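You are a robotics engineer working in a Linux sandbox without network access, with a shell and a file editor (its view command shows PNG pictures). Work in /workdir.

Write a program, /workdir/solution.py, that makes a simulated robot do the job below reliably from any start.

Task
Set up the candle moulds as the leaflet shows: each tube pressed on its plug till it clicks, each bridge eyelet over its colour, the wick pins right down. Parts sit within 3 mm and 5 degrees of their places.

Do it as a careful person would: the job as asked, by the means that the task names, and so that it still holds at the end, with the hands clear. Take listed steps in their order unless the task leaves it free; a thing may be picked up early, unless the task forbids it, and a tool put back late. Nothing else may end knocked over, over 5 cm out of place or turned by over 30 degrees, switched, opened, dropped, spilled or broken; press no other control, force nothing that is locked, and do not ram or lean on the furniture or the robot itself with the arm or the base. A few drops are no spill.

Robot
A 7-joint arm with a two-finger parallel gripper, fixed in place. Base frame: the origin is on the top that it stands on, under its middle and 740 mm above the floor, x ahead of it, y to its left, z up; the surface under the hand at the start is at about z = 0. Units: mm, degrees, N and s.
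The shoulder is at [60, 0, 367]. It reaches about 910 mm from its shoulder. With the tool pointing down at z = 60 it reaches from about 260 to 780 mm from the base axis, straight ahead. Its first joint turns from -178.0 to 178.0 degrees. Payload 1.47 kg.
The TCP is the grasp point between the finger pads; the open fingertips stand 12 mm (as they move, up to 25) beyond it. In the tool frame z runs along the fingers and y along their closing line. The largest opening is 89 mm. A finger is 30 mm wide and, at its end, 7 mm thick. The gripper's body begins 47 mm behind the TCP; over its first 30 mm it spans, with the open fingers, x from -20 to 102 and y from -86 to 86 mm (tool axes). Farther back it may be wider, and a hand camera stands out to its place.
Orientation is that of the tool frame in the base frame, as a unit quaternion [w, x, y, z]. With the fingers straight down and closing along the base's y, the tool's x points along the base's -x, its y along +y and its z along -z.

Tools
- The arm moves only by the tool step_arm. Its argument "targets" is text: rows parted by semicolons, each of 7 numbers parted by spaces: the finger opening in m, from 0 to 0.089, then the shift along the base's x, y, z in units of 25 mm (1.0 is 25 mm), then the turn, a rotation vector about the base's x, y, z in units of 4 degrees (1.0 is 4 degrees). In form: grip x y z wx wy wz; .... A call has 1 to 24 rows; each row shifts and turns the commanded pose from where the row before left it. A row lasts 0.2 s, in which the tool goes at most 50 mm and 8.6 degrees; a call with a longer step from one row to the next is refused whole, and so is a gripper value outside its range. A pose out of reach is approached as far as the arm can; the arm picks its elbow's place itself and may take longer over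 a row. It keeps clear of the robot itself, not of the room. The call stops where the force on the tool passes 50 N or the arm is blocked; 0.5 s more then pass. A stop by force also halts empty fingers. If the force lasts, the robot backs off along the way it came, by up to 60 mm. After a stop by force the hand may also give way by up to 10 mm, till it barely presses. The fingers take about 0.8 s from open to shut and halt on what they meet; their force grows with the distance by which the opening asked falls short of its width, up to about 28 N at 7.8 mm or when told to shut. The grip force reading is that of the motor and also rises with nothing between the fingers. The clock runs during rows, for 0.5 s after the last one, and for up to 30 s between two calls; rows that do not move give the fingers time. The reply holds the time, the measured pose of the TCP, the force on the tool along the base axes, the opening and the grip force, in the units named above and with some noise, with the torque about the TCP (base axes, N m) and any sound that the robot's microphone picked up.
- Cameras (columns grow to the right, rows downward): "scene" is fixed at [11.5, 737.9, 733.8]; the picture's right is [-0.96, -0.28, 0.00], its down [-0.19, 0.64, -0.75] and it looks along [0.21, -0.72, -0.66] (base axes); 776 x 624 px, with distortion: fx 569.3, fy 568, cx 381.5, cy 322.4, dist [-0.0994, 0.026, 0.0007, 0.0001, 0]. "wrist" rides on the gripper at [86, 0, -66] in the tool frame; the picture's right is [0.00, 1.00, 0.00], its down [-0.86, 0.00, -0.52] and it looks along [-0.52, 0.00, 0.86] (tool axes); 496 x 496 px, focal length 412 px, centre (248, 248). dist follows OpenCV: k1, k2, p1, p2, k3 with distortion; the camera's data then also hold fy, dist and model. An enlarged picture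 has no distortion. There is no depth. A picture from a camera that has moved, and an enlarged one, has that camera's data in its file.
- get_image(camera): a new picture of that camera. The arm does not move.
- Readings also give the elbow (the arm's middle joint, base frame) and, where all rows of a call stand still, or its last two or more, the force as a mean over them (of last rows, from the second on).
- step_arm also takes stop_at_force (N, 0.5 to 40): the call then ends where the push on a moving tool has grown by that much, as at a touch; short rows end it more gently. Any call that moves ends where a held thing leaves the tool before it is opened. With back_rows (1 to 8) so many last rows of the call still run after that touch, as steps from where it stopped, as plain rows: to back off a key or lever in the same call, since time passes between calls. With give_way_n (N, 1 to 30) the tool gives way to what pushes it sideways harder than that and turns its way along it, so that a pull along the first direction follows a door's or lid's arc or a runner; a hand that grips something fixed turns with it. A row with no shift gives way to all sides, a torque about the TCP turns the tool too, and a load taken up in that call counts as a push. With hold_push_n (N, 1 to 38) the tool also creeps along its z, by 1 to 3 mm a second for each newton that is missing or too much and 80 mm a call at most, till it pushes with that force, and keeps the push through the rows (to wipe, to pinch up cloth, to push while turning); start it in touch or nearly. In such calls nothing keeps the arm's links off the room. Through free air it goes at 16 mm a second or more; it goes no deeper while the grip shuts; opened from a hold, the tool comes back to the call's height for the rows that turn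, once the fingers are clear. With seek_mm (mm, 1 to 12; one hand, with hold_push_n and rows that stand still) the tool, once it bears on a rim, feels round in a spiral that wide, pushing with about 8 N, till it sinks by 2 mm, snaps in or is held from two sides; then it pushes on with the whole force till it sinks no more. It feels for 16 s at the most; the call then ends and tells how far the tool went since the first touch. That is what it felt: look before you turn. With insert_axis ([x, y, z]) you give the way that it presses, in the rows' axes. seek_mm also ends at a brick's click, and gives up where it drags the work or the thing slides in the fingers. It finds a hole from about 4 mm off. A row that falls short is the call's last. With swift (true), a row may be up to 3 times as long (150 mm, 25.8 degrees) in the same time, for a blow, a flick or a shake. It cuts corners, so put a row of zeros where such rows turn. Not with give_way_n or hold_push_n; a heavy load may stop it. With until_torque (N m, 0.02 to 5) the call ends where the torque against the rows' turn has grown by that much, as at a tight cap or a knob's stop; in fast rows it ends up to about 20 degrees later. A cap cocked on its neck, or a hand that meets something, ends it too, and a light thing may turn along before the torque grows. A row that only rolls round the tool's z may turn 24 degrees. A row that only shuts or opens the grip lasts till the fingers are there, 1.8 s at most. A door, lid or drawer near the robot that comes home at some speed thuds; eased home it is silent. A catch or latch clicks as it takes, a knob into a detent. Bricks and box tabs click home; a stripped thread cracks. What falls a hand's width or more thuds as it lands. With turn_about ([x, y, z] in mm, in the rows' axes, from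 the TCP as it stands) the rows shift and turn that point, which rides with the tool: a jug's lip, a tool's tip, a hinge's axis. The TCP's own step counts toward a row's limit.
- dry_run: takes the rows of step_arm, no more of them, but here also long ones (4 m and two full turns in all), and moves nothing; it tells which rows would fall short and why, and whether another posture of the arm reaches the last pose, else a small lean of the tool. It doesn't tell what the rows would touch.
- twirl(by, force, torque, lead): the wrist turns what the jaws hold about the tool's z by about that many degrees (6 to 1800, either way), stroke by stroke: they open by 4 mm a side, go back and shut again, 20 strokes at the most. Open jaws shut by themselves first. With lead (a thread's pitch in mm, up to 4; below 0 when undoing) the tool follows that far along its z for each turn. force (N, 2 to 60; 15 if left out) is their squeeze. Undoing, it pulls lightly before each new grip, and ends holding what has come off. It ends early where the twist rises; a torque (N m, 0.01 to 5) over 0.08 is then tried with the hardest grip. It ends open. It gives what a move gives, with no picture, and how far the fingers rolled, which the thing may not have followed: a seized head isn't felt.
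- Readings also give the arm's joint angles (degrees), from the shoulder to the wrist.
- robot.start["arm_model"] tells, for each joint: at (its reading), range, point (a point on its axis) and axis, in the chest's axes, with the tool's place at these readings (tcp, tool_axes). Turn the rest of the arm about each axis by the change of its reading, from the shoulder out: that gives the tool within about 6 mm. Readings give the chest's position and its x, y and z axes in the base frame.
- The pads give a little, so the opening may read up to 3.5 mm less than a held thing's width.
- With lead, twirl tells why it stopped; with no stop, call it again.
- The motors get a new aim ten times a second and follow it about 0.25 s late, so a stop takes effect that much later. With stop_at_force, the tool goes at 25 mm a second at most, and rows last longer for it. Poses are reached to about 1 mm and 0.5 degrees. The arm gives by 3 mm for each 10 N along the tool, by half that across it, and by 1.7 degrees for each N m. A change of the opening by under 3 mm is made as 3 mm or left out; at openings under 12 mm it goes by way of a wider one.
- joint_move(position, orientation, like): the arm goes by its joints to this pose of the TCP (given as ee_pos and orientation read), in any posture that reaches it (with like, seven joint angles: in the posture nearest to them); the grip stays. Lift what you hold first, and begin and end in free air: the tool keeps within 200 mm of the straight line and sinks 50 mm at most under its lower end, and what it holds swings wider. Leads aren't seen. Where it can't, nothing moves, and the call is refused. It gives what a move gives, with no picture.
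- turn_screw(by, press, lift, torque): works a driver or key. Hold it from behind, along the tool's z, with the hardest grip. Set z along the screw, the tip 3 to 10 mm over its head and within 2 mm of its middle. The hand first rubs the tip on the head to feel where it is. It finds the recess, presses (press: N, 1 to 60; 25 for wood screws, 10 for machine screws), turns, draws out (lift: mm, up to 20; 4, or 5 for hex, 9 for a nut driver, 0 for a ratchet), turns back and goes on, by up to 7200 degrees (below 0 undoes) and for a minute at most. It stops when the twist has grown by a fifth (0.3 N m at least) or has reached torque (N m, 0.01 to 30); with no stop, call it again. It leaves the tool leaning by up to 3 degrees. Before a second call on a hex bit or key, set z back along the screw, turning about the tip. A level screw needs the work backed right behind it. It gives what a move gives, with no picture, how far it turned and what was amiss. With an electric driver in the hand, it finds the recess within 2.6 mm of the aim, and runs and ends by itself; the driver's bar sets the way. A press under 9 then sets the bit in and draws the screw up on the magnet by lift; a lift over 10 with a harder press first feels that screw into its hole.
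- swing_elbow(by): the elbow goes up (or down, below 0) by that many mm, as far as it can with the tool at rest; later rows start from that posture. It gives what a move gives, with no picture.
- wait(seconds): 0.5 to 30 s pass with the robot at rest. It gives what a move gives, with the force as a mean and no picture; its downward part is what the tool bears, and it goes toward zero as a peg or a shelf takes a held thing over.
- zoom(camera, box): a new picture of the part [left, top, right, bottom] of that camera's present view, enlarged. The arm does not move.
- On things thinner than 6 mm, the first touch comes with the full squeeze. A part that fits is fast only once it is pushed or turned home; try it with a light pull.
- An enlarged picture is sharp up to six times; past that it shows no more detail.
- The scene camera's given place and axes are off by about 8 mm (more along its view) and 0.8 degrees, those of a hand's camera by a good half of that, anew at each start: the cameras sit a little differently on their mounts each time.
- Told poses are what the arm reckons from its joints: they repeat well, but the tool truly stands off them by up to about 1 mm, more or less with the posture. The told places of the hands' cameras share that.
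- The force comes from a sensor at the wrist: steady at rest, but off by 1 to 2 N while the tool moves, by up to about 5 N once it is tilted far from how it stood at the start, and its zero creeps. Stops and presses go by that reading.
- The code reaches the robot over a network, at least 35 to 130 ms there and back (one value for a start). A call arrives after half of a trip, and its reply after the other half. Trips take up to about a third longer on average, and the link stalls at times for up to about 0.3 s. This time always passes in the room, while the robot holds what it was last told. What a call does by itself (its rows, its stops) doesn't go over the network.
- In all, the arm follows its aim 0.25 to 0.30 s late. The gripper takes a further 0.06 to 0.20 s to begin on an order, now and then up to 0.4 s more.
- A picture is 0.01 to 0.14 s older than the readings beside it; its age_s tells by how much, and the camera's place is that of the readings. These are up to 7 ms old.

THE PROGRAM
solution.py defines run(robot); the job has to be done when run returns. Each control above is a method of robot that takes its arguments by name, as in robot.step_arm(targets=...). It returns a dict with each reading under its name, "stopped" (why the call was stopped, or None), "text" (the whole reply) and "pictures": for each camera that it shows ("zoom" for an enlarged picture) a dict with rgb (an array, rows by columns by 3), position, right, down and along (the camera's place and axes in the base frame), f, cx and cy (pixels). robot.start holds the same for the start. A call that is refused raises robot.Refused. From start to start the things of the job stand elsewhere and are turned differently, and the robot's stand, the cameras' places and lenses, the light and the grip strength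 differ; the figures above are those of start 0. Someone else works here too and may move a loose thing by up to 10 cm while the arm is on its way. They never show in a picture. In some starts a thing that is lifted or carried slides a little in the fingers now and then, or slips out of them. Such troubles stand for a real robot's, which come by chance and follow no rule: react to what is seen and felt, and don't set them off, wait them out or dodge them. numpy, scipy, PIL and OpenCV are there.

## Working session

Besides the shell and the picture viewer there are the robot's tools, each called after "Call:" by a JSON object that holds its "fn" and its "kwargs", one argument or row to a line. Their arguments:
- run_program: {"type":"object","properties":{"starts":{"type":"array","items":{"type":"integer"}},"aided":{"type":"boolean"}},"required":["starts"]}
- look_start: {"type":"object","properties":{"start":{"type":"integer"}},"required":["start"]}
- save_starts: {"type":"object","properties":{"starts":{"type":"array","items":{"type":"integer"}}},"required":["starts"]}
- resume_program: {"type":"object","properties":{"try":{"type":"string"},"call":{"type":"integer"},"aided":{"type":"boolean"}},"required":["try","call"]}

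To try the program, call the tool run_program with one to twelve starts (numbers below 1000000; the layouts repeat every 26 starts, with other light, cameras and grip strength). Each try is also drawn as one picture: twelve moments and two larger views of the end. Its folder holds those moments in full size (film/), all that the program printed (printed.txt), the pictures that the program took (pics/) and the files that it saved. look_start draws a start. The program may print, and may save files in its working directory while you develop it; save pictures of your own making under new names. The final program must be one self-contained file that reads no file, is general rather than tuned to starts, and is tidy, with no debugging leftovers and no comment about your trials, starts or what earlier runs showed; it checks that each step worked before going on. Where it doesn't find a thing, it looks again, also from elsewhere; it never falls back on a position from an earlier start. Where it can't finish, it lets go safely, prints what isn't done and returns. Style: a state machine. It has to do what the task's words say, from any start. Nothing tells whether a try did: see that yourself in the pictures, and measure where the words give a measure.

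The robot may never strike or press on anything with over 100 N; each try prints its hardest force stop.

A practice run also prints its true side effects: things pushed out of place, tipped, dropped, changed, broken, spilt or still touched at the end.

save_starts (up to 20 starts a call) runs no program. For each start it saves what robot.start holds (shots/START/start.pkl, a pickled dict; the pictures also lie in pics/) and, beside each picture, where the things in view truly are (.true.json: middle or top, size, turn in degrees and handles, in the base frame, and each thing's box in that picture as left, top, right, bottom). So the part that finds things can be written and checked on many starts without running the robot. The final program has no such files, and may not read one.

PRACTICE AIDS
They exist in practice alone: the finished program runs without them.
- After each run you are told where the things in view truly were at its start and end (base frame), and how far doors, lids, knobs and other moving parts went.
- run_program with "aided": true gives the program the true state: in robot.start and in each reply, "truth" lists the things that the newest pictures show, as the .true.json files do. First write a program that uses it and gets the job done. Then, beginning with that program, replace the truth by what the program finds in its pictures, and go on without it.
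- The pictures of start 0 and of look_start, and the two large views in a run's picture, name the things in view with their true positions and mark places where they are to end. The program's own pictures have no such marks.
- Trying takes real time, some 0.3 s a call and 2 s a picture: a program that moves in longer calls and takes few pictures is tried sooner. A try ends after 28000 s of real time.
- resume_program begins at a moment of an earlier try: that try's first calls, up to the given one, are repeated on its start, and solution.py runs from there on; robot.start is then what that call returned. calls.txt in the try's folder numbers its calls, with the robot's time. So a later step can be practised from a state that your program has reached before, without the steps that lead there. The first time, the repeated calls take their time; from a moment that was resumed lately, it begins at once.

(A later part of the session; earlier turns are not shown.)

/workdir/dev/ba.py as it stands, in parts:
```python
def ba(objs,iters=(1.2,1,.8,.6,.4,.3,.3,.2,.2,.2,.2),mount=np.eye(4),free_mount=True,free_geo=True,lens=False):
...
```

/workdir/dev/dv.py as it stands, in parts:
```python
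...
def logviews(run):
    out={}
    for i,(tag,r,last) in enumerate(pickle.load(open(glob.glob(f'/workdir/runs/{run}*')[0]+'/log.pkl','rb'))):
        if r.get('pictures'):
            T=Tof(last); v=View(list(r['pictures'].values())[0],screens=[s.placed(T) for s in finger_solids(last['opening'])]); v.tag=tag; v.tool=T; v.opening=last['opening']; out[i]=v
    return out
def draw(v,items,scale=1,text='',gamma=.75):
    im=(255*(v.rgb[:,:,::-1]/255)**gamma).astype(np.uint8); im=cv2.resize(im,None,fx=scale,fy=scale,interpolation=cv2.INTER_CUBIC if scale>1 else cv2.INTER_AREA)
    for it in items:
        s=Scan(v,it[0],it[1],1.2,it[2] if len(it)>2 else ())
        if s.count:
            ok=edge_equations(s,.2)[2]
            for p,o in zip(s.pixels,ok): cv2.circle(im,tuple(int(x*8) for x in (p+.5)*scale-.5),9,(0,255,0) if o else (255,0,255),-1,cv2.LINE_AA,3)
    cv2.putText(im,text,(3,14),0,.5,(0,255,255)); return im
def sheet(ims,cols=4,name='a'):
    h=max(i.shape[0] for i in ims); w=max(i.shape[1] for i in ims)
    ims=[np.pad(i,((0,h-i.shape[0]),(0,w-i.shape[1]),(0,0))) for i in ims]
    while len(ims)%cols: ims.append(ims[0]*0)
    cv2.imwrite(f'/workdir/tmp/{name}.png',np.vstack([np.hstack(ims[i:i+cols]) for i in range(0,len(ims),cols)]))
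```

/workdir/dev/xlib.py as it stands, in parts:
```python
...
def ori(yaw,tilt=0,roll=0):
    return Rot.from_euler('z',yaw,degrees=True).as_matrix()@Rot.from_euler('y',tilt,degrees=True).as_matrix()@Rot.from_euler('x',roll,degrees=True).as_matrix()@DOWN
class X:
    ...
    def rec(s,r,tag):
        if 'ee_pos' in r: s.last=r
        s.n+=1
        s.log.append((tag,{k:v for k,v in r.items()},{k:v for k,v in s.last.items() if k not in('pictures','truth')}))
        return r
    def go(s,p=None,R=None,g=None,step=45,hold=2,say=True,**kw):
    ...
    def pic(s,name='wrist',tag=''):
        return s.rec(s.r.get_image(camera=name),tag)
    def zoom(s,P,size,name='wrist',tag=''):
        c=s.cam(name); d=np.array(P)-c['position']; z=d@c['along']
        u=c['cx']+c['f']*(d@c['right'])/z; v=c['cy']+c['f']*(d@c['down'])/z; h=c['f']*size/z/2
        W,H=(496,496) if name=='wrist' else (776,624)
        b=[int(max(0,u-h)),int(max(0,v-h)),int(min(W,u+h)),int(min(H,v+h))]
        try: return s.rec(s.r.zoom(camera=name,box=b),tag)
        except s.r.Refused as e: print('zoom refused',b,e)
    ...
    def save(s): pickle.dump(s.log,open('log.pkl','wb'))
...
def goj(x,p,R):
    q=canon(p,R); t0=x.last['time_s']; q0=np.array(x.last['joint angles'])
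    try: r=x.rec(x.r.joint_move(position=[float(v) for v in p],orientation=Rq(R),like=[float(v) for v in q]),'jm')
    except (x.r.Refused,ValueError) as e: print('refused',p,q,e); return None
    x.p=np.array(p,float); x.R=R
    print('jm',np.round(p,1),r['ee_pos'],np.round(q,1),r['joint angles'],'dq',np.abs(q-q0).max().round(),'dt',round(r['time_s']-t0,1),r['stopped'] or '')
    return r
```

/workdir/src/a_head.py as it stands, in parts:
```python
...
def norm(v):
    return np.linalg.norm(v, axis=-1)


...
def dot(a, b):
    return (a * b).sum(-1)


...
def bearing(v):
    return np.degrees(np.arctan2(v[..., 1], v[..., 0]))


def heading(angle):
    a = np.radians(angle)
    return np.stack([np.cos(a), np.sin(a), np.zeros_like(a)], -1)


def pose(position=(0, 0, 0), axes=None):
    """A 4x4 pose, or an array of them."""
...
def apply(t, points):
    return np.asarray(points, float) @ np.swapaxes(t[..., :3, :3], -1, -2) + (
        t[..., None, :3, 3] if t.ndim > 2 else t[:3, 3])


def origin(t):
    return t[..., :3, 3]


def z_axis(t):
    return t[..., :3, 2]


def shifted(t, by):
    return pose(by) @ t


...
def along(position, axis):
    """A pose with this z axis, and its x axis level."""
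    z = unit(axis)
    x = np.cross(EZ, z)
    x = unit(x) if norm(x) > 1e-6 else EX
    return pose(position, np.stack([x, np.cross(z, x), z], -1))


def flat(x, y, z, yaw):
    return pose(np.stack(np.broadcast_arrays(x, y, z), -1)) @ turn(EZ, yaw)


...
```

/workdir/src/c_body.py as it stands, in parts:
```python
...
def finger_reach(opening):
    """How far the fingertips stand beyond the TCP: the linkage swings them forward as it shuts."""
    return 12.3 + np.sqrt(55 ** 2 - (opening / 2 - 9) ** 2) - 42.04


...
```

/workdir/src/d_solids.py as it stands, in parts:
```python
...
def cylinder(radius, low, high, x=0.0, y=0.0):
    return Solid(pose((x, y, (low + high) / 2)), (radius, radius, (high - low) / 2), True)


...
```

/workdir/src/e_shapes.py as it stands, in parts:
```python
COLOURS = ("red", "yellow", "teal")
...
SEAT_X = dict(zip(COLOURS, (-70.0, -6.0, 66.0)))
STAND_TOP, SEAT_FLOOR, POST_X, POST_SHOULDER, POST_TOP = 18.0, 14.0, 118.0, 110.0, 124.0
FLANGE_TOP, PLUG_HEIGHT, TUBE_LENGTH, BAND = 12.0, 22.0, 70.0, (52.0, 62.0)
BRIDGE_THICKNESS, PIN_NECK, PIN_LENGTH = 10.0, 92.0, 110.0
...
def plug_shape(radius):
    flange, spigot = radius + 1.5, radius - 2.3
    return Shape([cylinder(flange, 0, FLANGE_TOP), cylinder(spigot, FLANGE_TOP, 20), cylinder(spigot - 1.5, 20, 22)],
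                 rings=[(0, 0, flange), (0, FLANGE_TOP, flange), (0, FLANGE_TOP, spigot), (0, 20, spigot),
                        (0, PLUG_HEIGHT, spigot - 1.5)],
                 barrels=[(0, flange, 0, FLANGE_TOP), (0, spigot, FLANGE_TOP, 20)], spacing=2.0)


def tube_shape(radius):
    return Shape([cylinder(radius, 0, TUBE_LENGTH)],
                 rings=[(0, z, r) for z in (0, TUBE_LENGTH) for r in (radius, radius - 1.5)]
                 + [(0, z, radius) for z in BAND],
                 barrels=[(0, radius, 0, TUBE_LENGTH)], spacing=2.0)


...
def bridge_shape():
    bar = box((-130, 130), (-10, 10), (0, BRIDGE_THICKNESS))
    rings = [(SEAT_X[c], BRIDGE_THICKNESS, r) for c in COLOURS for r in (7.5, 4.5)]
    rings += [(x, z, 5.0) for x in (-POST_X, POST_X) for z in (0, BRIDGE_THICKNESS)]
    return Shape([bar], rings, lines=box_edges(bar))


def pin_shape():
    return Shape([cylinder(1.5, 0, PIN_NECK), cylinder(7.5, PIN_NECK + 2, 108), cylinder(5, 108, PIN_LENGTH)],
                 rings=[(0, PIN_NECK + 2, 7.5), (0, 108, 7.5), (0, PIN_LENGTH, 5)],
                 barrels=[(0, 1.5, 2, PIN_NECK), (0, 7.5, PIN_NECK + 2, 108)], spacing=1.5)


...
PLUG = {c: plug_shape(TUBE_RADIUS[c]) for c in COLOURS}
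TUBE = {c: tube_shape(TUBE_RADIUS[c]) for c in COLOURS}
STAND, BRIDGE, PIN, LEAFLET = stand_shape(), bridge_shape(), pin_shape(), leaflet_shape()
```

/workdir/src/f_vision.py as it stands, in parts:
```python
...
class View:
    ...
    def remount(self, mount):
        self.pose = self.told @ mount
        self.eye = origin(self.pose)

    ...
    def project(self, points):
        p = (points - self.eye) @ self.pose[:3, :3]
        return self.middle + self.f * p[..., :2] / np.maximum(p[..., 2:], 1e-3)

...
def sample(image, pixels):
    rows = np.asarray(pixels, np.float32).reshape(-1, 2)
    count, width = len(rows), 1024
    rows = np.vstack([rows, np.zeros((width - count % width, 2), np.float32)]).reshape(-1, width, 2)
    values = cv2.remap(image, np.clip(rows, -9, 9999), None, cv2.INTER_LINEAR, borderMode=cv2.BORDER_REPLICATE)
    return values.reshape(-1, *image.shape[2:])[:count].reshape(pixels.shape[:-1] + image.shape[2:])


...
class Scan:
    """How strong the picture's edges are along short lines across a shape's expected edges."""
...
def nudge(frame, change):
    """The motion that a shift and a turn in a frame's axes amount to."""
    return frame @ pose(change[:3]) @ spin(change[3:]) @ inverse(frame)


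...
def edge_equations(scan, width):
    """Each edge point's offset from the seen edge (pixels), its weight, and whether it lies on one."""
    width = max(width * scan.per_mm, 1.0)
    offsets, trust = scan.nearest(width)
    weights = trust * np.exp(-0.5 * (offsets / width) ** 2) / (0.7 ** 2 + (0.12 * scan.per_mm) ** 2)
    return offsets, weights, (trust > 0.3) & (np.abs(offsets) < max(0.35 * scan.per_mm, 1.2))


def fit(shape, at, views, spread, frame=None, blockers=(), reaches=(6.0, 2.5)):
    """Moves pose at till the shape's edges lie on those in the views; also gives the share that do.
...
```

View /workdir/tmp/a.png

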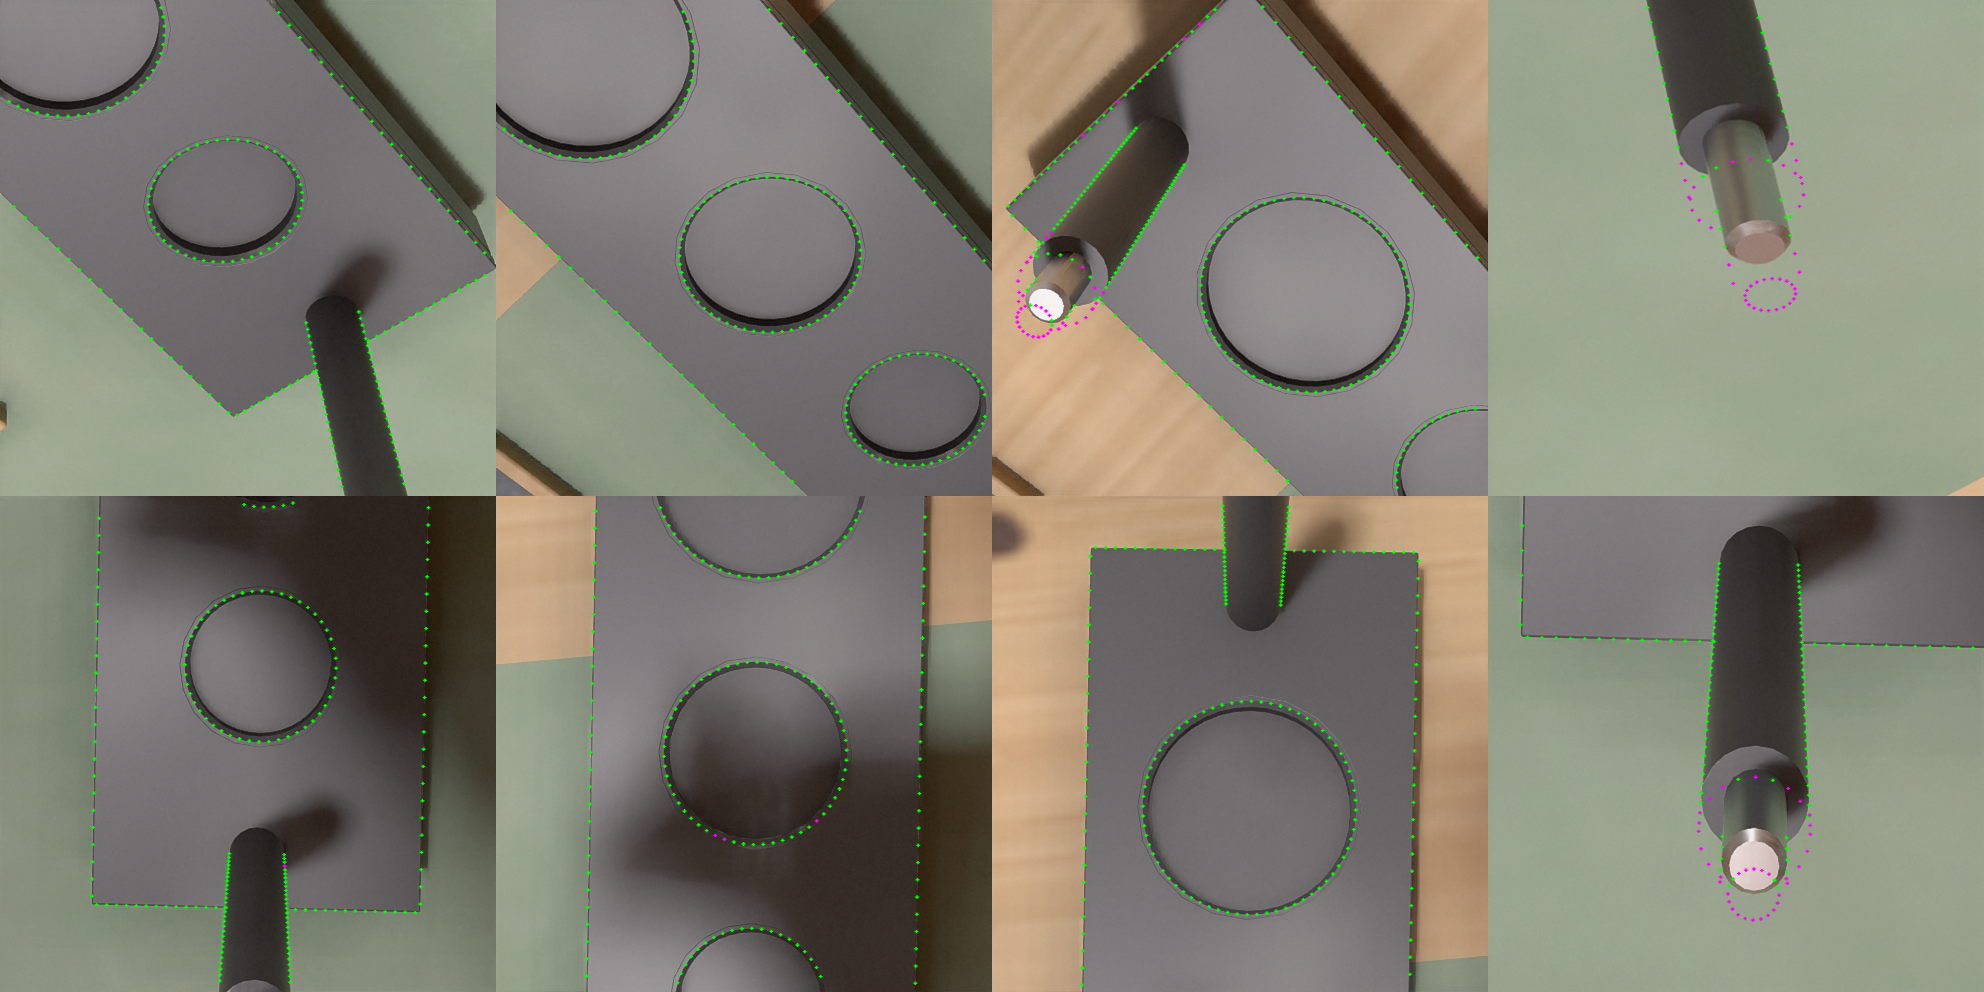

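```bash
cd /workdir; sed -i 's/= 18.0, 14.0, 118.0, 110.0, 124.0/= 24.0, 20.0, 118.0, 109.0, 124.0/' src/e_shapes.py; cat >> src/f_vision.py <<'E'

def calibrate(shape, at, groups, sightings):
    """The camera's mount, and the level pose of a shape that stands on the table, from several places.

    groups holds the views of each place, sightings the shape's pose as fitted to them with the told mount.
    """
    rows = []
    for views, seen in zip(groups, sightings):
        for view in views:
            scan = Scan(view, shape, seen, 1.2, ())
            if scan.count:
                offsets, weights, _ = edge_equations(scan, 0.2)
                rows.append((view, scan.own, scan.pixels + offsets[:, None] * scan.normals, scan.normals,
                             np.sqrt(weights / 6), groups.index(views)))
    spread = np.array([4, 4, 6, 0.5, 0.5, 0.5, 50, 50, 10] + [0.3, 0.3, 0.3, 0.04, 0.04, 0.04] * len(groups))

    def unpack(x):
        return nudge(np.eye(4), x[:6]), at @ flat(x[6], x[7], 0, x[8])

    def misses(x):
        mount, place = unpack(x)
        mounts = [mount @ nudge(np.eye(4), play) for play in x[9:].reshape(-1, 6)]
        out = [x / spread]
        for view, own, pixels, normals, weights, group in rows:
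            view.remount(mounts[group])
            out.append(dot(view.project(apply(place, own)) - pixels, normals) * weights)
        return np.concatenate(out)

    x = np.zeros(len(spread))
    for _ in range(3):
        now = misses(x)
        slopes = np.stack([misses(x + 1e-3 * step) - now for step in np.eye(len(x))], -1) / 1e-3
        x -= np.linalg.lstsq(slopes, now, rcond=None)[0]
    mount, place = unpack(x)
    for view in itertools.chain(*groups):
        view.remount(mount)
    return mount, place, np.abs(x[9:] / spread[9:]).max()

E
cat > tmp/g2.py <<'E'
exec(open('/workdir/dev/dv.py').read());exec(open('/workdir/dev/ba.py').read())
V=logviews('006'); S=flat(480,97,0,-51)
G=[[V[i+k] for k in range(1,6)] for i in (2,9,16,23,30)]
F=[fit(STAND,shifted(S,[0,0,-8]),vs,[4,4,3,.4,.4,1],reaches=(10,4,2)) for vs in G]; print([f[1] for f in F])
M,S,e=calibrate(STAND,S,G,[f[0] for f in F]); print(M,S,e)
objs=[dict(name='stand',shape=STAND,at=S,views=sum(G,[]),spread=[1,1,3,0,0,1])]
M=ba(objs,mount=M,lens=True)
E
time python3 tmp/g2.py
```

```text
[np.float64(0.9698870765370138), np.float64(0.9595238095238096), np.float64(0.9543568464730291), np.float64(0.9689737470167065), np.float64(0.8907563025210085)]
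[[ 1.   -0.   -0.01 -0.  ]
 [ 0.    1.    0.    4.23]
 [ 0.01 -0.    1.   -7.4 ]
 [ 0.    0.    0.    1.  ]] [[  0.63   0.78   0.   479.51]
 [ -0.78   0.63   0.    96.99]
 [  0.     0.     1.     0.  ]
 [  0.     0.     0.     1.  ]] 1.5293316897474751
agree 0.98 mount [ 0.03 -0.39 -0.86 -0.16 -0.01  0.03] sd [0.26 0.34 1.31 0.06 0.07 0.08] lens [0.09 0.06 0.23]
pose noise rms [0.08 0.12 0.1  0.01 0.02 0.01]
stand [479.38  97.1    0.66] -51.16 [ 0. -0.  1.]
stand rings [-70.08  24.52  19.3 ] [-6.05 24.51 23.29] [65.98 24.5  27.28] [-118.05  107.85    6.98] [-118.07  123.98    3.01] [118.02 107.66   6.95] [118.06 123.75   2.97] barrels [-118.06    6.91] [-118.03    3.99] [117.98   6.93] [118.1    3.98]
   lines [ -0.   -41.8   24.58] [-132.08   -0.     24.29] [ 0.   41.96 24.5 ] [131.92   0.    24.01]
real	0m3.387s
user	0m5.742s
sys	0m0.287s
```

```bash
cd /workdir; sed -i 's/= 24.0, 20.0, 118.0, 109.0, 124.0/= 24.5, 20.0, 118.0, 108.0, 124.0/' src/e_shapes.py; cat > tmp/g3.py <<'E'
exec(open('/workdir/dev/dv.py').read());exec(open('/workdir/dev/ba.py').read())
V=logviews('006'); U=logviews('005'); S=flat(480,97,0,-51)
G=[[V[i+k] for k in range(1,6)] for i in (2,9,16,23,30)]
F=[fit(STAND,shifted(S,[0,0,-8]),vs,[4,4,3,.4,.4,1],reaches=(10,4,2)) for vs in G]
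M,S,e=calibrate(STAND,S,G,[f[0] for f in F]); print(origin(M))
for v in list(V.values())+list(U.values()): v.remount(M)
objs=[dict(name='stand',shape=STAND,at=S,views=sum(G,[]),spread=[1,1,0,0,0,1])]
def add(name,shape,at,views,spread,**k):
    at,ag=fit(shape,at,views,[1.5,1.5,1]+spread[3:],reaches=(3,1.5)); print(name,origin(at),ag); objs.append(dict(name=name,shape=shape,at=at,views=views,spread=spread,**k))
tag=lambda t:[v for v in U.values() if v.tag==t]
for c,p in zip(COLOURS,((549,252),(601,197),(654,121))):
    add(c,PLUG[c],flat(*p,8,0),tag(c+' mould plug')+([V[68],V[73],V[78]] if c=='red' else []),[1,1,.1,0,0,0])
add('stout',TUBE['teal'],flat(717,204,8,0),tag('stout mould tube'),[1,1,.1,0,0,0])
def lying(c,yaw): d=heading(yaw); return along(np.array(c)-35*d,d)
add('slim',TUBE['red'],lying((590,323,24),99),[V[66],V[71],V[76]],[1,1,1,.3,.3,2])
add('mid',TUBE['yellow'],lying((650,258,28),89),[V[67],V[72],V[77]],[1,1,1,.3,.3,2])
add('bridge',BRIDGE,flat(173,-117,16,-135),[V[i] for i in (38,39,40,43,44,45,48,49,50,53,57,61)],[1,1,.1,0,0,1])
add('pin',PIN,flat(264,-124,8,0),[V[i] for i in (53,54,57,58,61,62)],[1,1,.1,1,1,0])
M=ba(objs,mount=M)
sheet([draw(o['views'][k],[(o['shape'],o['at'])]) for o,k in zip([objs[i] for i in (1,3,4,5,6,7,7,8)],(0,0,0,0,1,2,8,3))])
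E
time python3 tmp/g3.py
```

```text
[ 0.03  3.81 -7.55]
red [549.09 251.86   9.08] 0.6598870056497175
yellow [600.42 197.39   8.37] 0.7087378640776699
teal [653.77 121.12   8.94] 0.718052738336714
stout [717.58 203.9    7.63] 0.9294871794871795
slim [596.74 287.84  23.85] 0.2328125
mid [649.32 223.36  27.66] 0.9037711313394018
bridge [ 172.96 -116.63   15.82] 0.8606639839034205
pin [ 264.42 -123.45    7.94] 0.7477876106194691
agree 0.89 mount [ 0.07 -0.14  0.4  -0.03 -0.02  0.04] sd [0.19 0.19 0.58 0.03 0.03 0.06] lens [-0.  0.  0.]
pose noise rms [0.06 0.1  0.09 0.01 0.01 0.01]
stand [479.39  97.07   0.  ] -51.2 [0. 0. 1.]
red [549.15 251.9    9.08] -0.0 [-0.  0.  1.]
yellow [600.46 197.38   8.38] 0.0 [-0.  0.  1.]
teal [653.81 121.17   8.94] 0.0 [-0. -0.  1.]
stout [717.72 203.94   7.63] 0.0 [ 0. -0.  1.]
slim [596.56 287.76  24.32] -173.23 [-0.12  0.99 -0.  ]
mid [649.19 223.31  27.66] 179.16 [ 0.01  1.   -0.  ]
bridge [ 173.   -116.51   15.83] -135.04 [0. 0. 1.]
pin [ 264.83 -123.68    7.94] 0.0 [-0.01 -0.    1.  ]
stand rings [-69.98  24.79  19.28] [-6.03 24.79 23.27] [65.91 24.78 27.25] [-117.87  107.99    6.97] [-117.88  124.08    3.  ] [117.87 107.82   6.94] [117.9  123.9    2.97] barrels [-117.89    6.9 ] [-117.86    3.98] [117.84   6.92] [117.94   3.98]
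   lines [  0.   -41.75  24.84] [-131.9    -0.     24.55] [ 0.   41.91 24.76] [131.77   0.    24.32]
red rings [ 0.    1.18 18.27] [ 0.   12.8  17.53] [-0.   13.2  13.48] [ 0.   18.78 13.31] [-0.   20.79 11.99] barrels [-0.   17.53] [-0.   13.33]
yellow rings [-0.    1.89 22.47] [ 0.   12.68 21.6 ] [ 0.   13.56 17.61] [ 0.   18.76 17.32] [-0.   20.79 16.05] barrels [ 0.  21.5] [-0.   17.34]
teal rings [ 0.    2.09 26.45] [-0.   12.51 25.53] [ 0.   13.65 21.67] [-0.   18.65 21.31] [-0.   20.64 20.01] barrels [ 0.   25.46] [ 0.   21.33]
stout rings [-0.    0.33 24.07] [ 0.   0.  22.5] [-0.   69.7  24.01] [ 0.   69.83 22.3 ] [ 0.   52.2  24.39] [-0.   62.28 24.33] barrels [ 0.   24.05]
slim rings [ 0.    0.23 16.41] [ 0.   -0.07 15.53] [ 0.   69.71 15.91] [-0.   69.95 15.51] [-0.   52.11 15.73] [ 0.   61.94 15.71] barrels [ 0.  15.9]
mid rings [-0.   -0.12 19.93] [-0.   -0.12 19.93] [-0.   70.04 20.  ] [ 0.   70.08 18.42] [-0.   52.05 20.36] [ 0.   61.97 20.  ] barrels [ 0.   20.04]
bridge rings [-69.97  10.17   7.47] [-69.9   10.3    4.29] [-5.96 10.19  7.55] [-5.93 10.31  4.33] [65.98 10.1   7.37] [66.01 10.22  4.37] [-118.    0.    5.] [-117.95    9.99    4.7 ] [118.   0.   5.] [117.98   9.86   4.74] barrels 
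   lines [  0. -10.   0.] [-130.32   -0.      0.12] [-130.47  -10.66    5.  ] [-0.   -9.89  9.97] [-129.96   -0.      9.49] [-0.   10.01  0.28] [-129.66    9.82    5.  ] [-0.    9.88  9.69] [130.08  -0.    -0.06] [130.32 -10.04   5.  ] [129.81  -0.     9.93] [129.71   9.87   5.  ]
pin rings [ 0.   94.59  7.55] [ -0.   107.6    7.51] [ -0.   110.11   4.98] barrels [0.   1.54] [0.   7.53]
real	0m7.659s
user	0m11.181s
sys	0m0.796s
```

View /workdir/tmp/a.png

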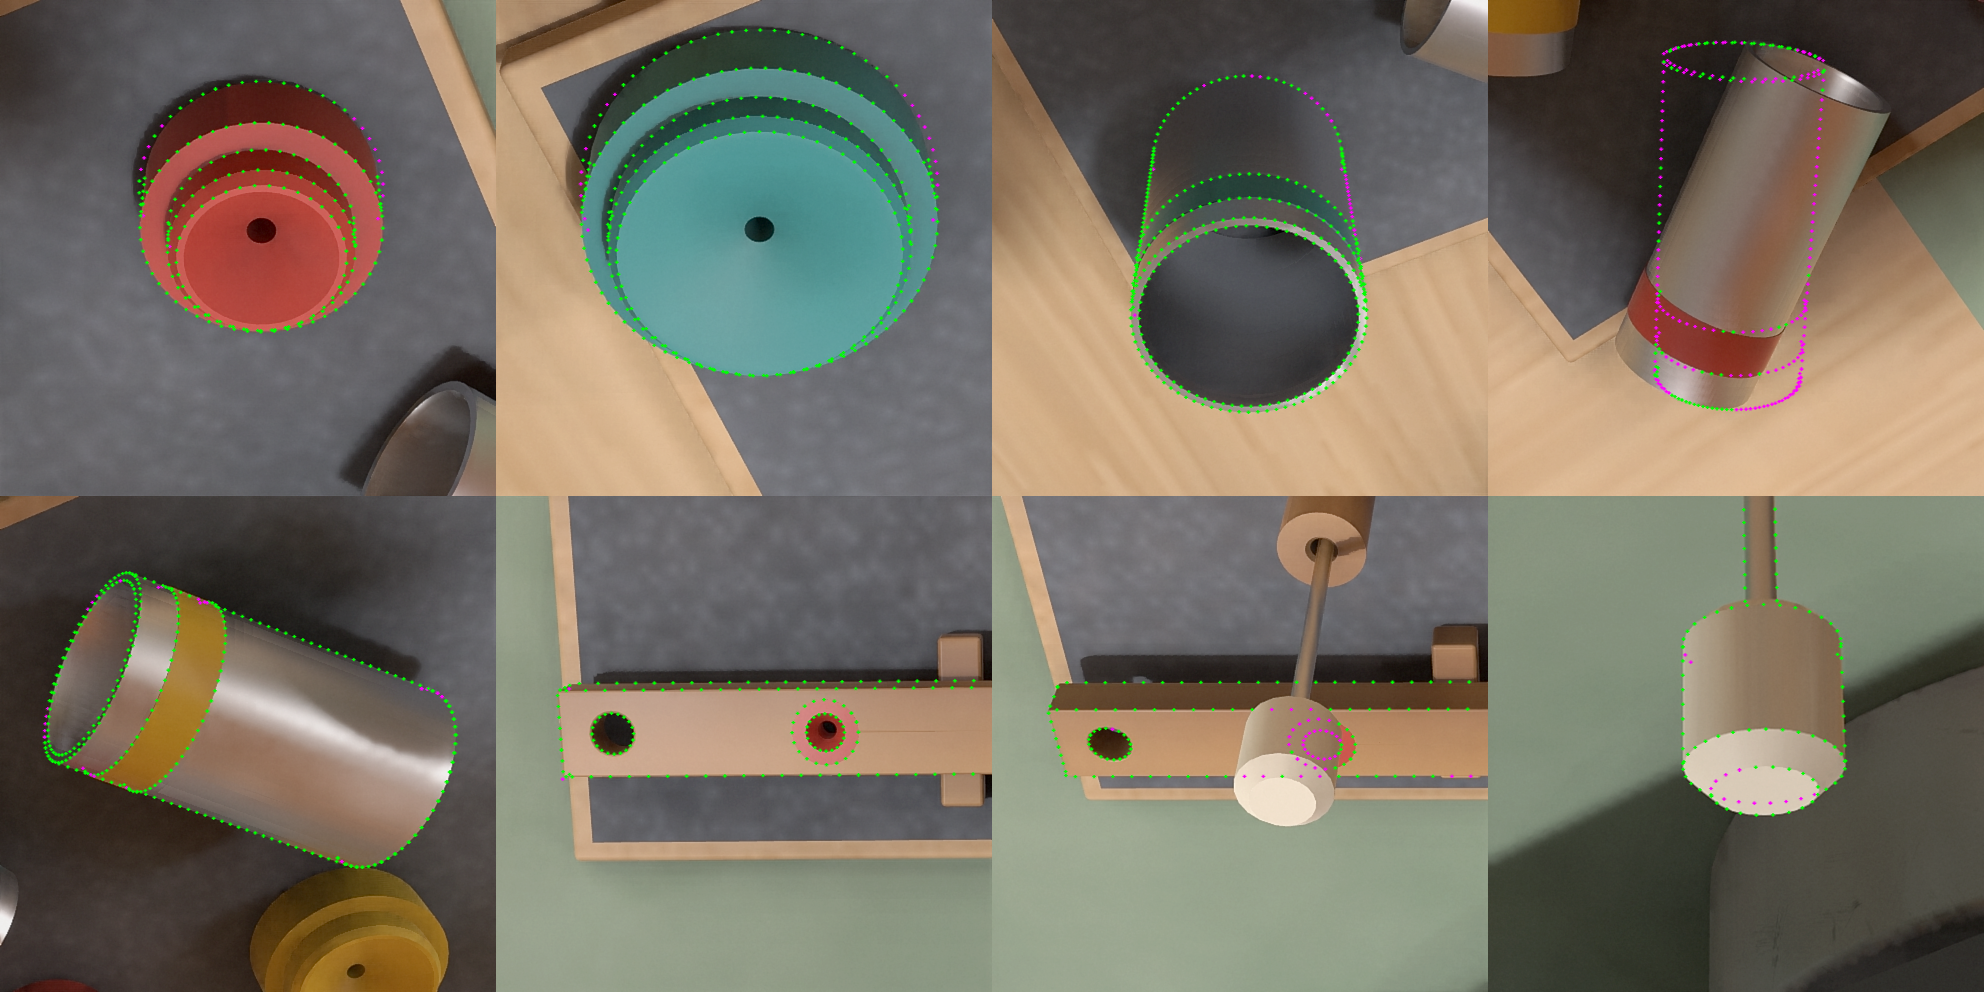

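```bash
cd /workdir; python3 - <<'E'
s=open('src/e_shapes.py').read()
s=s.replace("= 24.5, 20.0, 118.0, 108.0, 124.0","= 25.0, 20.0, 118.0, 108.0, 124.0").replace("= 12.0, 22.0, 70.0, (52.0, 62.0)","= 14.0, 22.0, 70.0, (52.0, 62.0)")
s=s.replace("radius - 2.3","radius - 2.7").replace("spigot - 1.5","spigot - 1.3").replace("(radius, radius - 1.5)","(radius, radius - 1.6)").replace("[(0, z, radius) for z in BAND]","[(0, z, radius + 0.3) for z in BAND]")
s=s.replace("for r in (7.5, 4.5)]","for r in (7.5, 4.3)]").replace("(x, z, 5.0)","(x, z, 4.7)").replace("PIN_NECK + 2","94.5").replace("108), cylinder(5, 108,","107.5), cylinder(5, 107.5,").replace("(0, 108, 7.5)","(0, 107.5, 7.5)").replace("94.5, 108)","94.5, 107.5)")
open('src/e_shapes.py','w').write(s)
E
cat > tmp/g4.py <<'E'
exec(open('/workdir/dev/dv.py').read());exec(open('/workdir/dev/ba.py').read())
V=logviews('006'); U=logviews('005'); S=flat(480,97,0,-51)
G=[[V[i+k] for k in range(1,6)] for i in (2,9,16,23,30)]
F=[fit(STAND,shifted(S,[0,0,-8]),vs,[4,4,3,.4,.4,1],reaches=(10,4,2)) for vs in G]
M,S,e=calibrate(STAND,S,G,[f[0] for f in F]); print(origin(M),Rotation.from_matrix(M[:3,:3]).as_rotvec(degrees=True),origin(S),bearing(S[:3,0])); np.save('tmp/M4.npy',M)
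for v in list(V.values())+list(U.values()): v.remount(M)
def lying(c,yaw): d=heading(yaw); return along(np.array(c)-35*d,d)
for yaw in (75,123):
    at,ag=fit(TUBE['red'],lying((590,323,24),yaw),[V[66],V[71],V[76]],[2,2,1,1,1,6],frame=pose((590,323,24))); print(apply(at,[0,0,35]),bearing(z_axis(at)),ag)
ims=[]
def rect(v,F,xs,ys,k=2):
    X,Y=np.meshgrid(np.arange(*xs,1/k),np.arange(*ys,1/k)); P=apply(F,np.stack([X,Y,X*0],-1)); im=sample(v.rgb,v.project(P))
    im=(255*(im[:,:,::-1]/255)**.6).astype(np.uint8).copy()
    for x in range(xs[0],xs[1],20): cv2.line(im,((x-xs[0])*k,0),((x-xs[0])*k,2000),(0,160,0));cv2.putText(im,str(x),((x-xs[0])*k,10),0,.35,(0,255,255))
    for y in range(ys[0],ys[1],20): cv2.line(im,(0,(y-ys[0])*k),(2000,(y-ys[0])*k),(0,160,0));cv2.putText(im,str(y),(0,(y-ys[0])*k),0,.35,(0,255,255))
    return im
ims=[rect(V[37],flat(173,-116.5,8,-135.04),(-160,160),(-60,120),3),rect(V[47],flat(173,-116.5,53,-135.04),(-160,160),(-60,120),3),rect(V[47],flat(0,0,100,0),(-20,300),(-160,20),3),rect(V[47],flat(0,0,70,0),(-20,300),(-160,20),3)]
sheet(ims,2)
E
python3 tmp/g4.py
cat src/a_head.py src/b_kin.py src/c_body.py dev/xlib.py > solution.py; cat >> solution.py <<'E'
def fine(x,p,n=3):
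    for i in range(n):
        e=np.array(p)-x.last['ee_pos']
        if np.linalg.norm(e)<.2: break
        x.rec(x.r.step_arm(targets='%.4f %.5f %.5f %.5f 0 0 0'%(x.g,*(e/25))),'fine')
        print('   fine',e.round(2),'->',(np.array(p)-x.last['ee_pos']).round(2))
def raw(x,rows,**kw):
    r=x.rec(x.r.step_arm(targets=';'.join('%.4f %.5f %.5f %.5f 0 0 0'%(x.g,*(np.array(d)/25)) for d in rows),**kw),'raw')
    print('   RAW',kw,' | '.join(l for l in r['text'].split('\n') if not l.startswith(('chest','joint','elbow','orient'))),'STOP',r['stopped'],[k for k in r if k not in x.r.start]); x.p=np.array(r['ee_pos']); return r
def run(robot):
    x=X(robot)
    S=flat(479.4,97.1,0,-51.2)
    goj(x,[380,0,380],ori(180))
    for P,sx,w,yaw in (((653.8,121.2),66,51,309),((600.5,197.4),-6,43,309),((549.1,251.9),-70,35,129)):
        z=8+6.5+finger_reach(w)
        goj(x,[*P,160],ori(yaw)); x.go([*P,z+20],g=w+16); x.go([*P,z]); fine(x,[*P,z]); x.go(g=w-12,hold=4); x.go([*P,z+150]); x.pic(tag='plug in hand')
        Q=apply(S,[sx,0,0])[:2]; x.go([*Q,z+150]); x.go([*Q,z+30]); fine(x,[*Q,z+30]); x.pic(tag='plug over')
        raw(x,[(0,0,-2.5)]*10,stop_at_force=5)
        x.go(g=w+12,hold=3); x.go([*Q,190])
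    x.zoom([480,97,60],300,'scene','plugs')
    P=(717.7,203.9); z=78-25+finger_reach(48)
    goj(x,[*P,200],ori(219)); x.go([*P,z],g=66); fine(x,[*P,z]); x.go(g=30,hold=4); x.go([*P,z+140]); x.pic(tag='tube in hand')
    Q=apply(S,[66,0,0])[:2]; x.go([*Q,z+140]); x.go([*Q,z+45]); fine(x,[*Q,z+45]); x.pic(tag='tube over')
    raw(x,[(0,0,-2.5)]*10,stop_at_force=5)
    for i in range(8):
        r=raw(x,[(0,0,-1.5),(0,0,0),(0,0,0)])
        if 'click' in r['text']: break
    x.zoom([480,97,60],200,'scene','tube')
    raw(x,[(0,0,-r['wrist_force'][2]*-.3),(0,0,0),(0,0,0)])
    x.go(g=66,hold=3); x.go([*Q,200]); x.pic(tag='tube on')
    c=np.array([649.6,258.3,28]); R=ori(89.2,-45); print(R[:,2])
    T=c+[0,10,0]-R[:,2]*12
    goj(x,T-R[:,2]*80+[0,0,60],R); x.go(T-R[:,2]*60,g=60); x.go(T); fine(x,T); x.go(g=20,hold=4); x.go(T+[0,0,150]); x.pic(tag='lying in hand')
    x.save()
E
```

```text
[-0.    3.41 -7.71] [-0.26 -0.39  0.22] [479.41  97.     0.  ] -51.101176022030366
[589.82 322.73  23.66] 76.10773706048295 0.8994252873563219
[589.74 322.64  24.27] 123.98759030446189 0.21852387843704776
```

View /workdir/tmp/a.png

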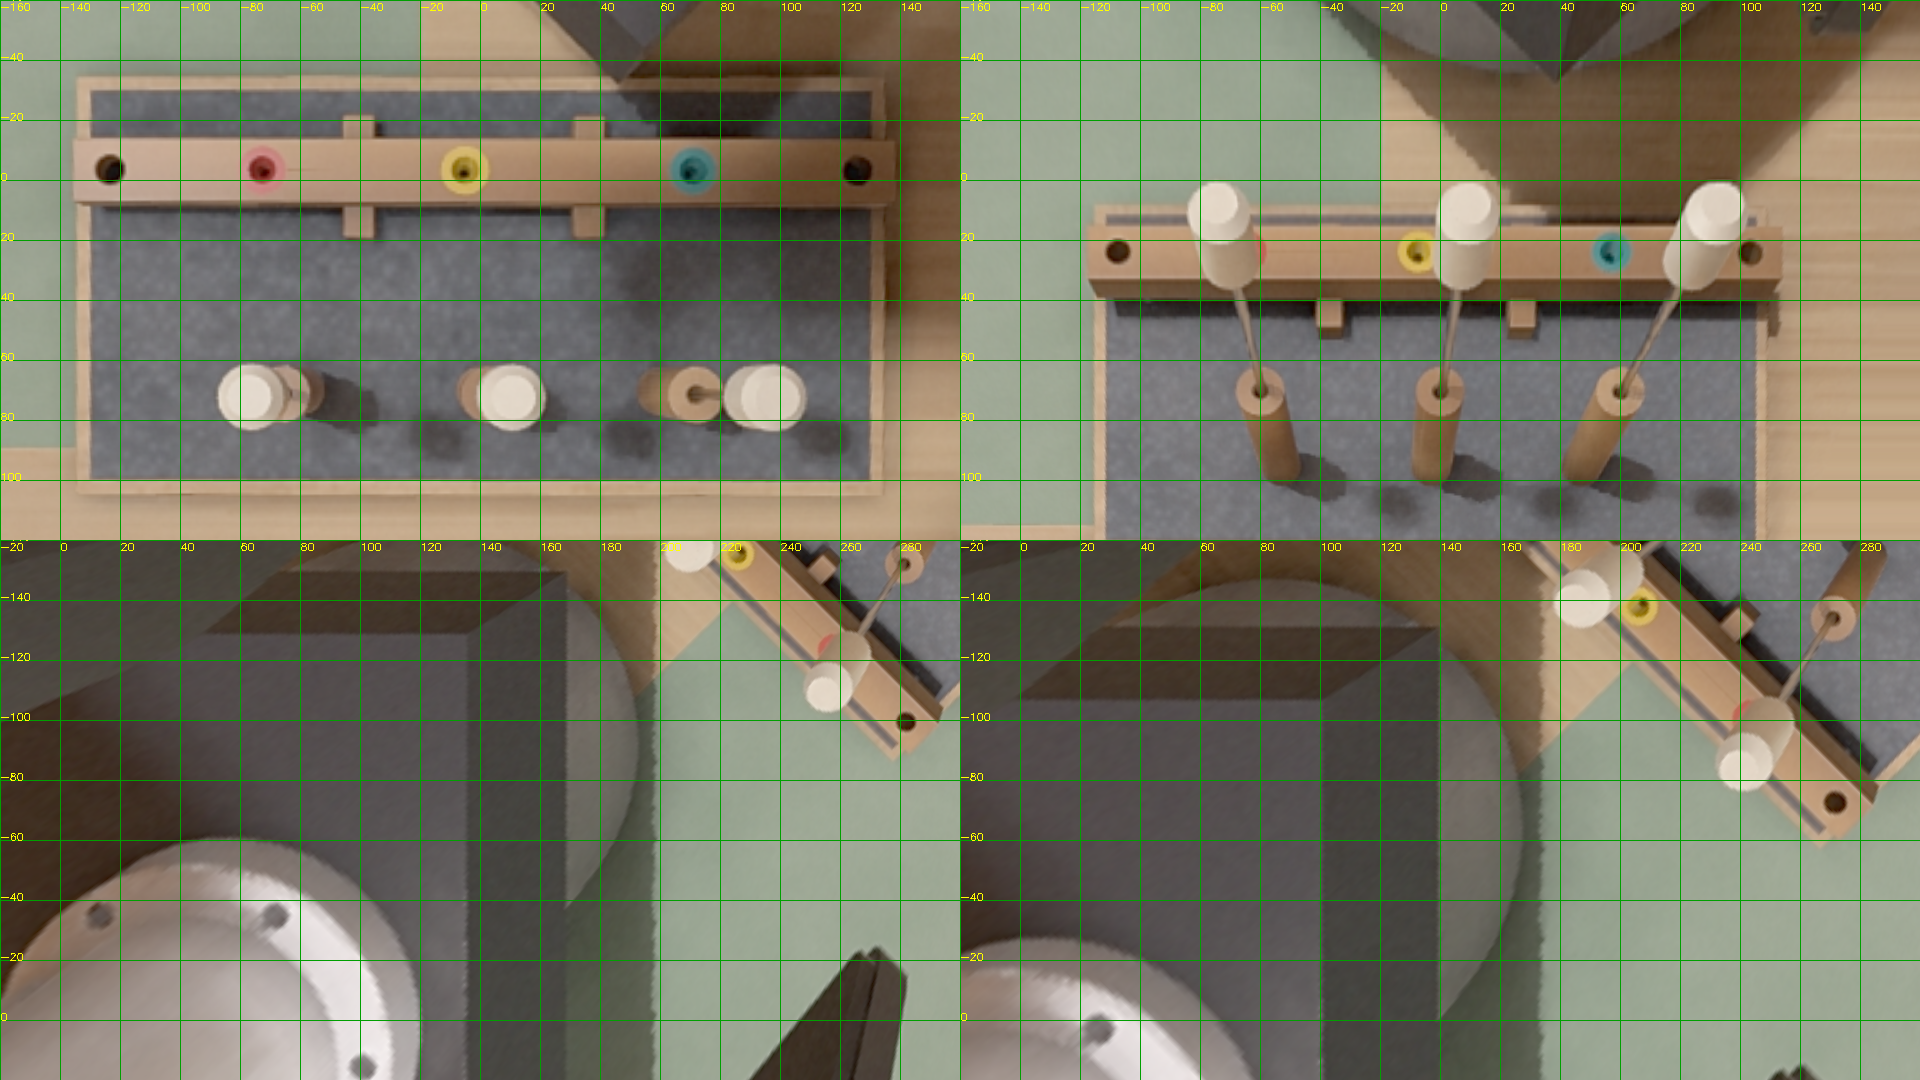

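```bash
cd /workdir; python3 - <<'E'
s=open('solution.py').read()
s=s.replace("R=ori(89.2,-45)","R=ori(89.2,45)").replace("    x.save()\n","""    Q=apply(S,[-6,0,0]); R2=ori(218.8,-45); T=Q+[0,0,34+45]-R2[:,2]*12
    goj(x,T+[0,0,130],R2); x.go(T+[0,0,20]); fine(x,T+[0,0,20]); x.pic(tag='tilted over'); x.zoom([480,97,60],200,'scene','tube')
    raw(x,[(0,0,-2.5)]*10,stop_at_force=5)
    for i in range(8):
        r=raw(x,[(0,0,-1.5),(0,0,0),(0,0,0)])
        if 'click' in r['text']: break
    x.zoom([480,97,60],200,'scene','tube')
    raw(x,[(0,0,-r['wrist_force'][2]*-.22),(0,0,0),(0,0,0)])
    x.go(g=52,hold=3); x.go(x.p-R2[:,2]*70); x.go(x.p+[0,0,100]); x.pic(tag='tube on')
    x.save()
""")
open('solution.py','w').write(s)
E
```

```text
(no output)
```

Call:
{"fn": "run_program", "kwargs": {
  "starts": [4],
  "aided": true
}}

```text
start 4: the program ran to its end; ended at 142 s after 110 calls; force stops 0; side effects: none; picture: runs/007_start4/film.png
truly, at the start (base frame, mm): candle mould stand middle [480.0, 97.0, 62.0], turned -51.0 degrees; red mould plug middle [549.0, 252.0, 19.0], turned -137.0 degrees; wick pin middle [264.0, -124.0, 63.0], turned -135.0 degrees; yellow mould plug middle [601.0, 197.0, 19.0], turned -137.0 degrees; wick pin middle [222.0, -166.0, 63.0], turned -135.0 degrees; teal mould plug middle [654.0, 121.0, 19.0], turned -31.0 degrees; wick pin middle [179.0, -209.0, 63.0], turned -135.0 degrees; pin bridge middle [173.0, -117.0, 21.0], turned -135.0 degrees; slim mould tube middle [590.0, 323.0, 24.0], turned -81.0 degrees; middle mould tube middle [650.0, 258.0, 28.0], turned 179.0 degrees; stout mould tube middle [717.0, 204.0, 43.0], turned -137.0 degrees; leaflet middle [638.0, -133.0, 133.0], turned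 -132.0 degrees; pin board middle [198.0, -141.0, 27.0], turned -135.0 degrees
truly, at the end (base frame, mm): candle mould stand middle [480.0, 97.0, 62.0], turned -51.0 degrees; red mould plug middle [436.0, 152.0, 31.0], turned -137.0 degrees; wick pin middle [264.0, -124.0, 63.0], turned -135.0 degrees; yellow mould plug middle [597.0, 197.0, 19.0], turned -142.0 degrees; wick pin middle [222.0, -166.0, 63.0], turned -135.0 degrees; teal mould plug middle [521.0, 45.0, 31.0], turned -30.0 degrees; wick pin middle [179.0, -209.0, 63.0], turned -135.0 degrees; pin bridge middle [173.0, -117.0, 21.0], turned -135.0 degrees; slim mould tube middle [593.0, 322.0, 24.0], turned -12.0 degrees; middle mould tube middle [628.0, 237.0, 28.0], turned 16.0 degrees; stout mould tube middle [521.0, 45.0, 69.0], turned -136.0 degrees; tube board middle [637.0, 224.0, 4.0], turned -137.0 degrees; leaflet middle [638.0, -133.0, 133.0], turned -132.0 degrees; purple towel middle [801.0, 431.0, 28.0], its own corners [[798.0, 514.0, 55.0], [697.0, 460.0, 33.0], [797.0, 346.0, 38.0], [903.0, 404.0, 8.0]], 18% lying open; green linen box middle [799.0, 431.0, 35.0], turned -135.0 degrees
None ['mean force', "joints allow a turn about the tool's z of"]
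   RAW {} time_s: 128.2 | ee_pos: [482.0, 107.6, 79.2] | wrist_force: [-0.1, -0.7, 0.8] | mean force: [-0.22, -0.72, 0.71] | moment: [0.15, -0.09, -0.05] | opening: 19.6 | grasp_force: 0.1 STOP None ['mean force', "joints allow a turn about the tool's z of"]
   RAW {} time_s: 129.4 | ee_pos: [482.2, 107.5, 77.8] | wrist_force: [-0.2, -0.8, 0.5] | mean force: [-0.23, -0.88, 0.59] | moment: [0.14, -0.07, -0.05] | opening: 19.6 | grasp_force: 0.0 STOP None ['mean force', "joints allow a turn about the tool's z of"]
   RAW {} time_s: 130.7 | ee_pos: [482.3, 107.6, 76.6] | wrist_force: [-0.3, -0.9, 0.8] | mean force: [-0.24, -0.89, 0.66] | moment: [0.16, -0.1, -0.05] | opening: 19.6 | grasp_force: 0.1 STOP None ['mean force', "joints allow a turn about the tool's z of"]
   RAW {} time_s: 131.9 | ee_pos: [482.3, 107.7, 74.9] | wrist_force: [-0.3, -0.8, 0.5] | mean force: [-0.27, -0.83, 0.48] | moment: [0.14, -0.08, -0.04] | opening: 19.6 | grasp_force: 0.0 STOP None ['mean force', "joints allow a turn about the tool's z of"]
   RAW {} time_s: 133.1 | ee_pos: [482.2, 107.9, 73.9] | wrist_force: [-0.1, -1.0, 0.5] | mean force: [-0.16, -0.94, 0.44] | moment: [0.15, -0.06, -0.07] | opening: 19.6 | grasp_force: 0.2 STOP None ['mean force', "joints allow a turn about the tool's z of"]
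   RAW {} time_s: 134.3 | ee_pos: [482.3, 106.9, 72.2] | wrist_force: [-0.4, -0.9, 0.4] | mean force: [-0.3, -0.91, 0.46] | moment: [0.14, -0.09, -0.05] | opening: 19.6 | grasp_force: 0.1 STOP None ['mean force', "joints allow a turn about the tool's z of"]
   RAW {} time_s: 135.5 | ee_pos: [482.1, 106.9, 69.9] | wrist_force: [-0.3, -0.8, 0.7] | mean force: [-0.31, -0.86, 0.48] | moment: [0.14, -0.1, -0.04] | opening: 19.6 | grasp_force: 0.1 STOP None ['mean force', "joints allow a turn about the tool's z of"]
   RAW {} time_s: 136.8 | ee_pos: [482.3, 106.9, 71.1] | wrist_force: [-0.4, -0.8, 0.5] | mean force: [-0.36, -0.82, 0.63] | moment: [0.13, -0.09, -0.03] | opening: 19.6 | grasp_force: 0.1 STOP None ['mean force', "joints allow a turn about the tool's z of"]
go [482.3 106.9  71.1] [482.2, 106.9, 71.0] [19.8, 51.6, 1.4, 87.7, -13.3, 84.6, -10.8] [-0.4, -0.8, 0.4] 51.5 0.0 138.8
go [520.9 137.9 120.6] [521.2, 138.4, 120.0] [21.5, 55.4, 1.7, 71.4, -12.4, 97.1, -12.1] [-0.4, -0.8, 0.4] 51.5 0.0 140.2
go [520.9 137.9 220.6] [520.6, 138.2, 220.3] [21.7, 46.8, 1.8, 69.6, -12.4, 107.3, -14.1] [-0.2, -0.8, 0.3] 51.5 0.1 141.8
```

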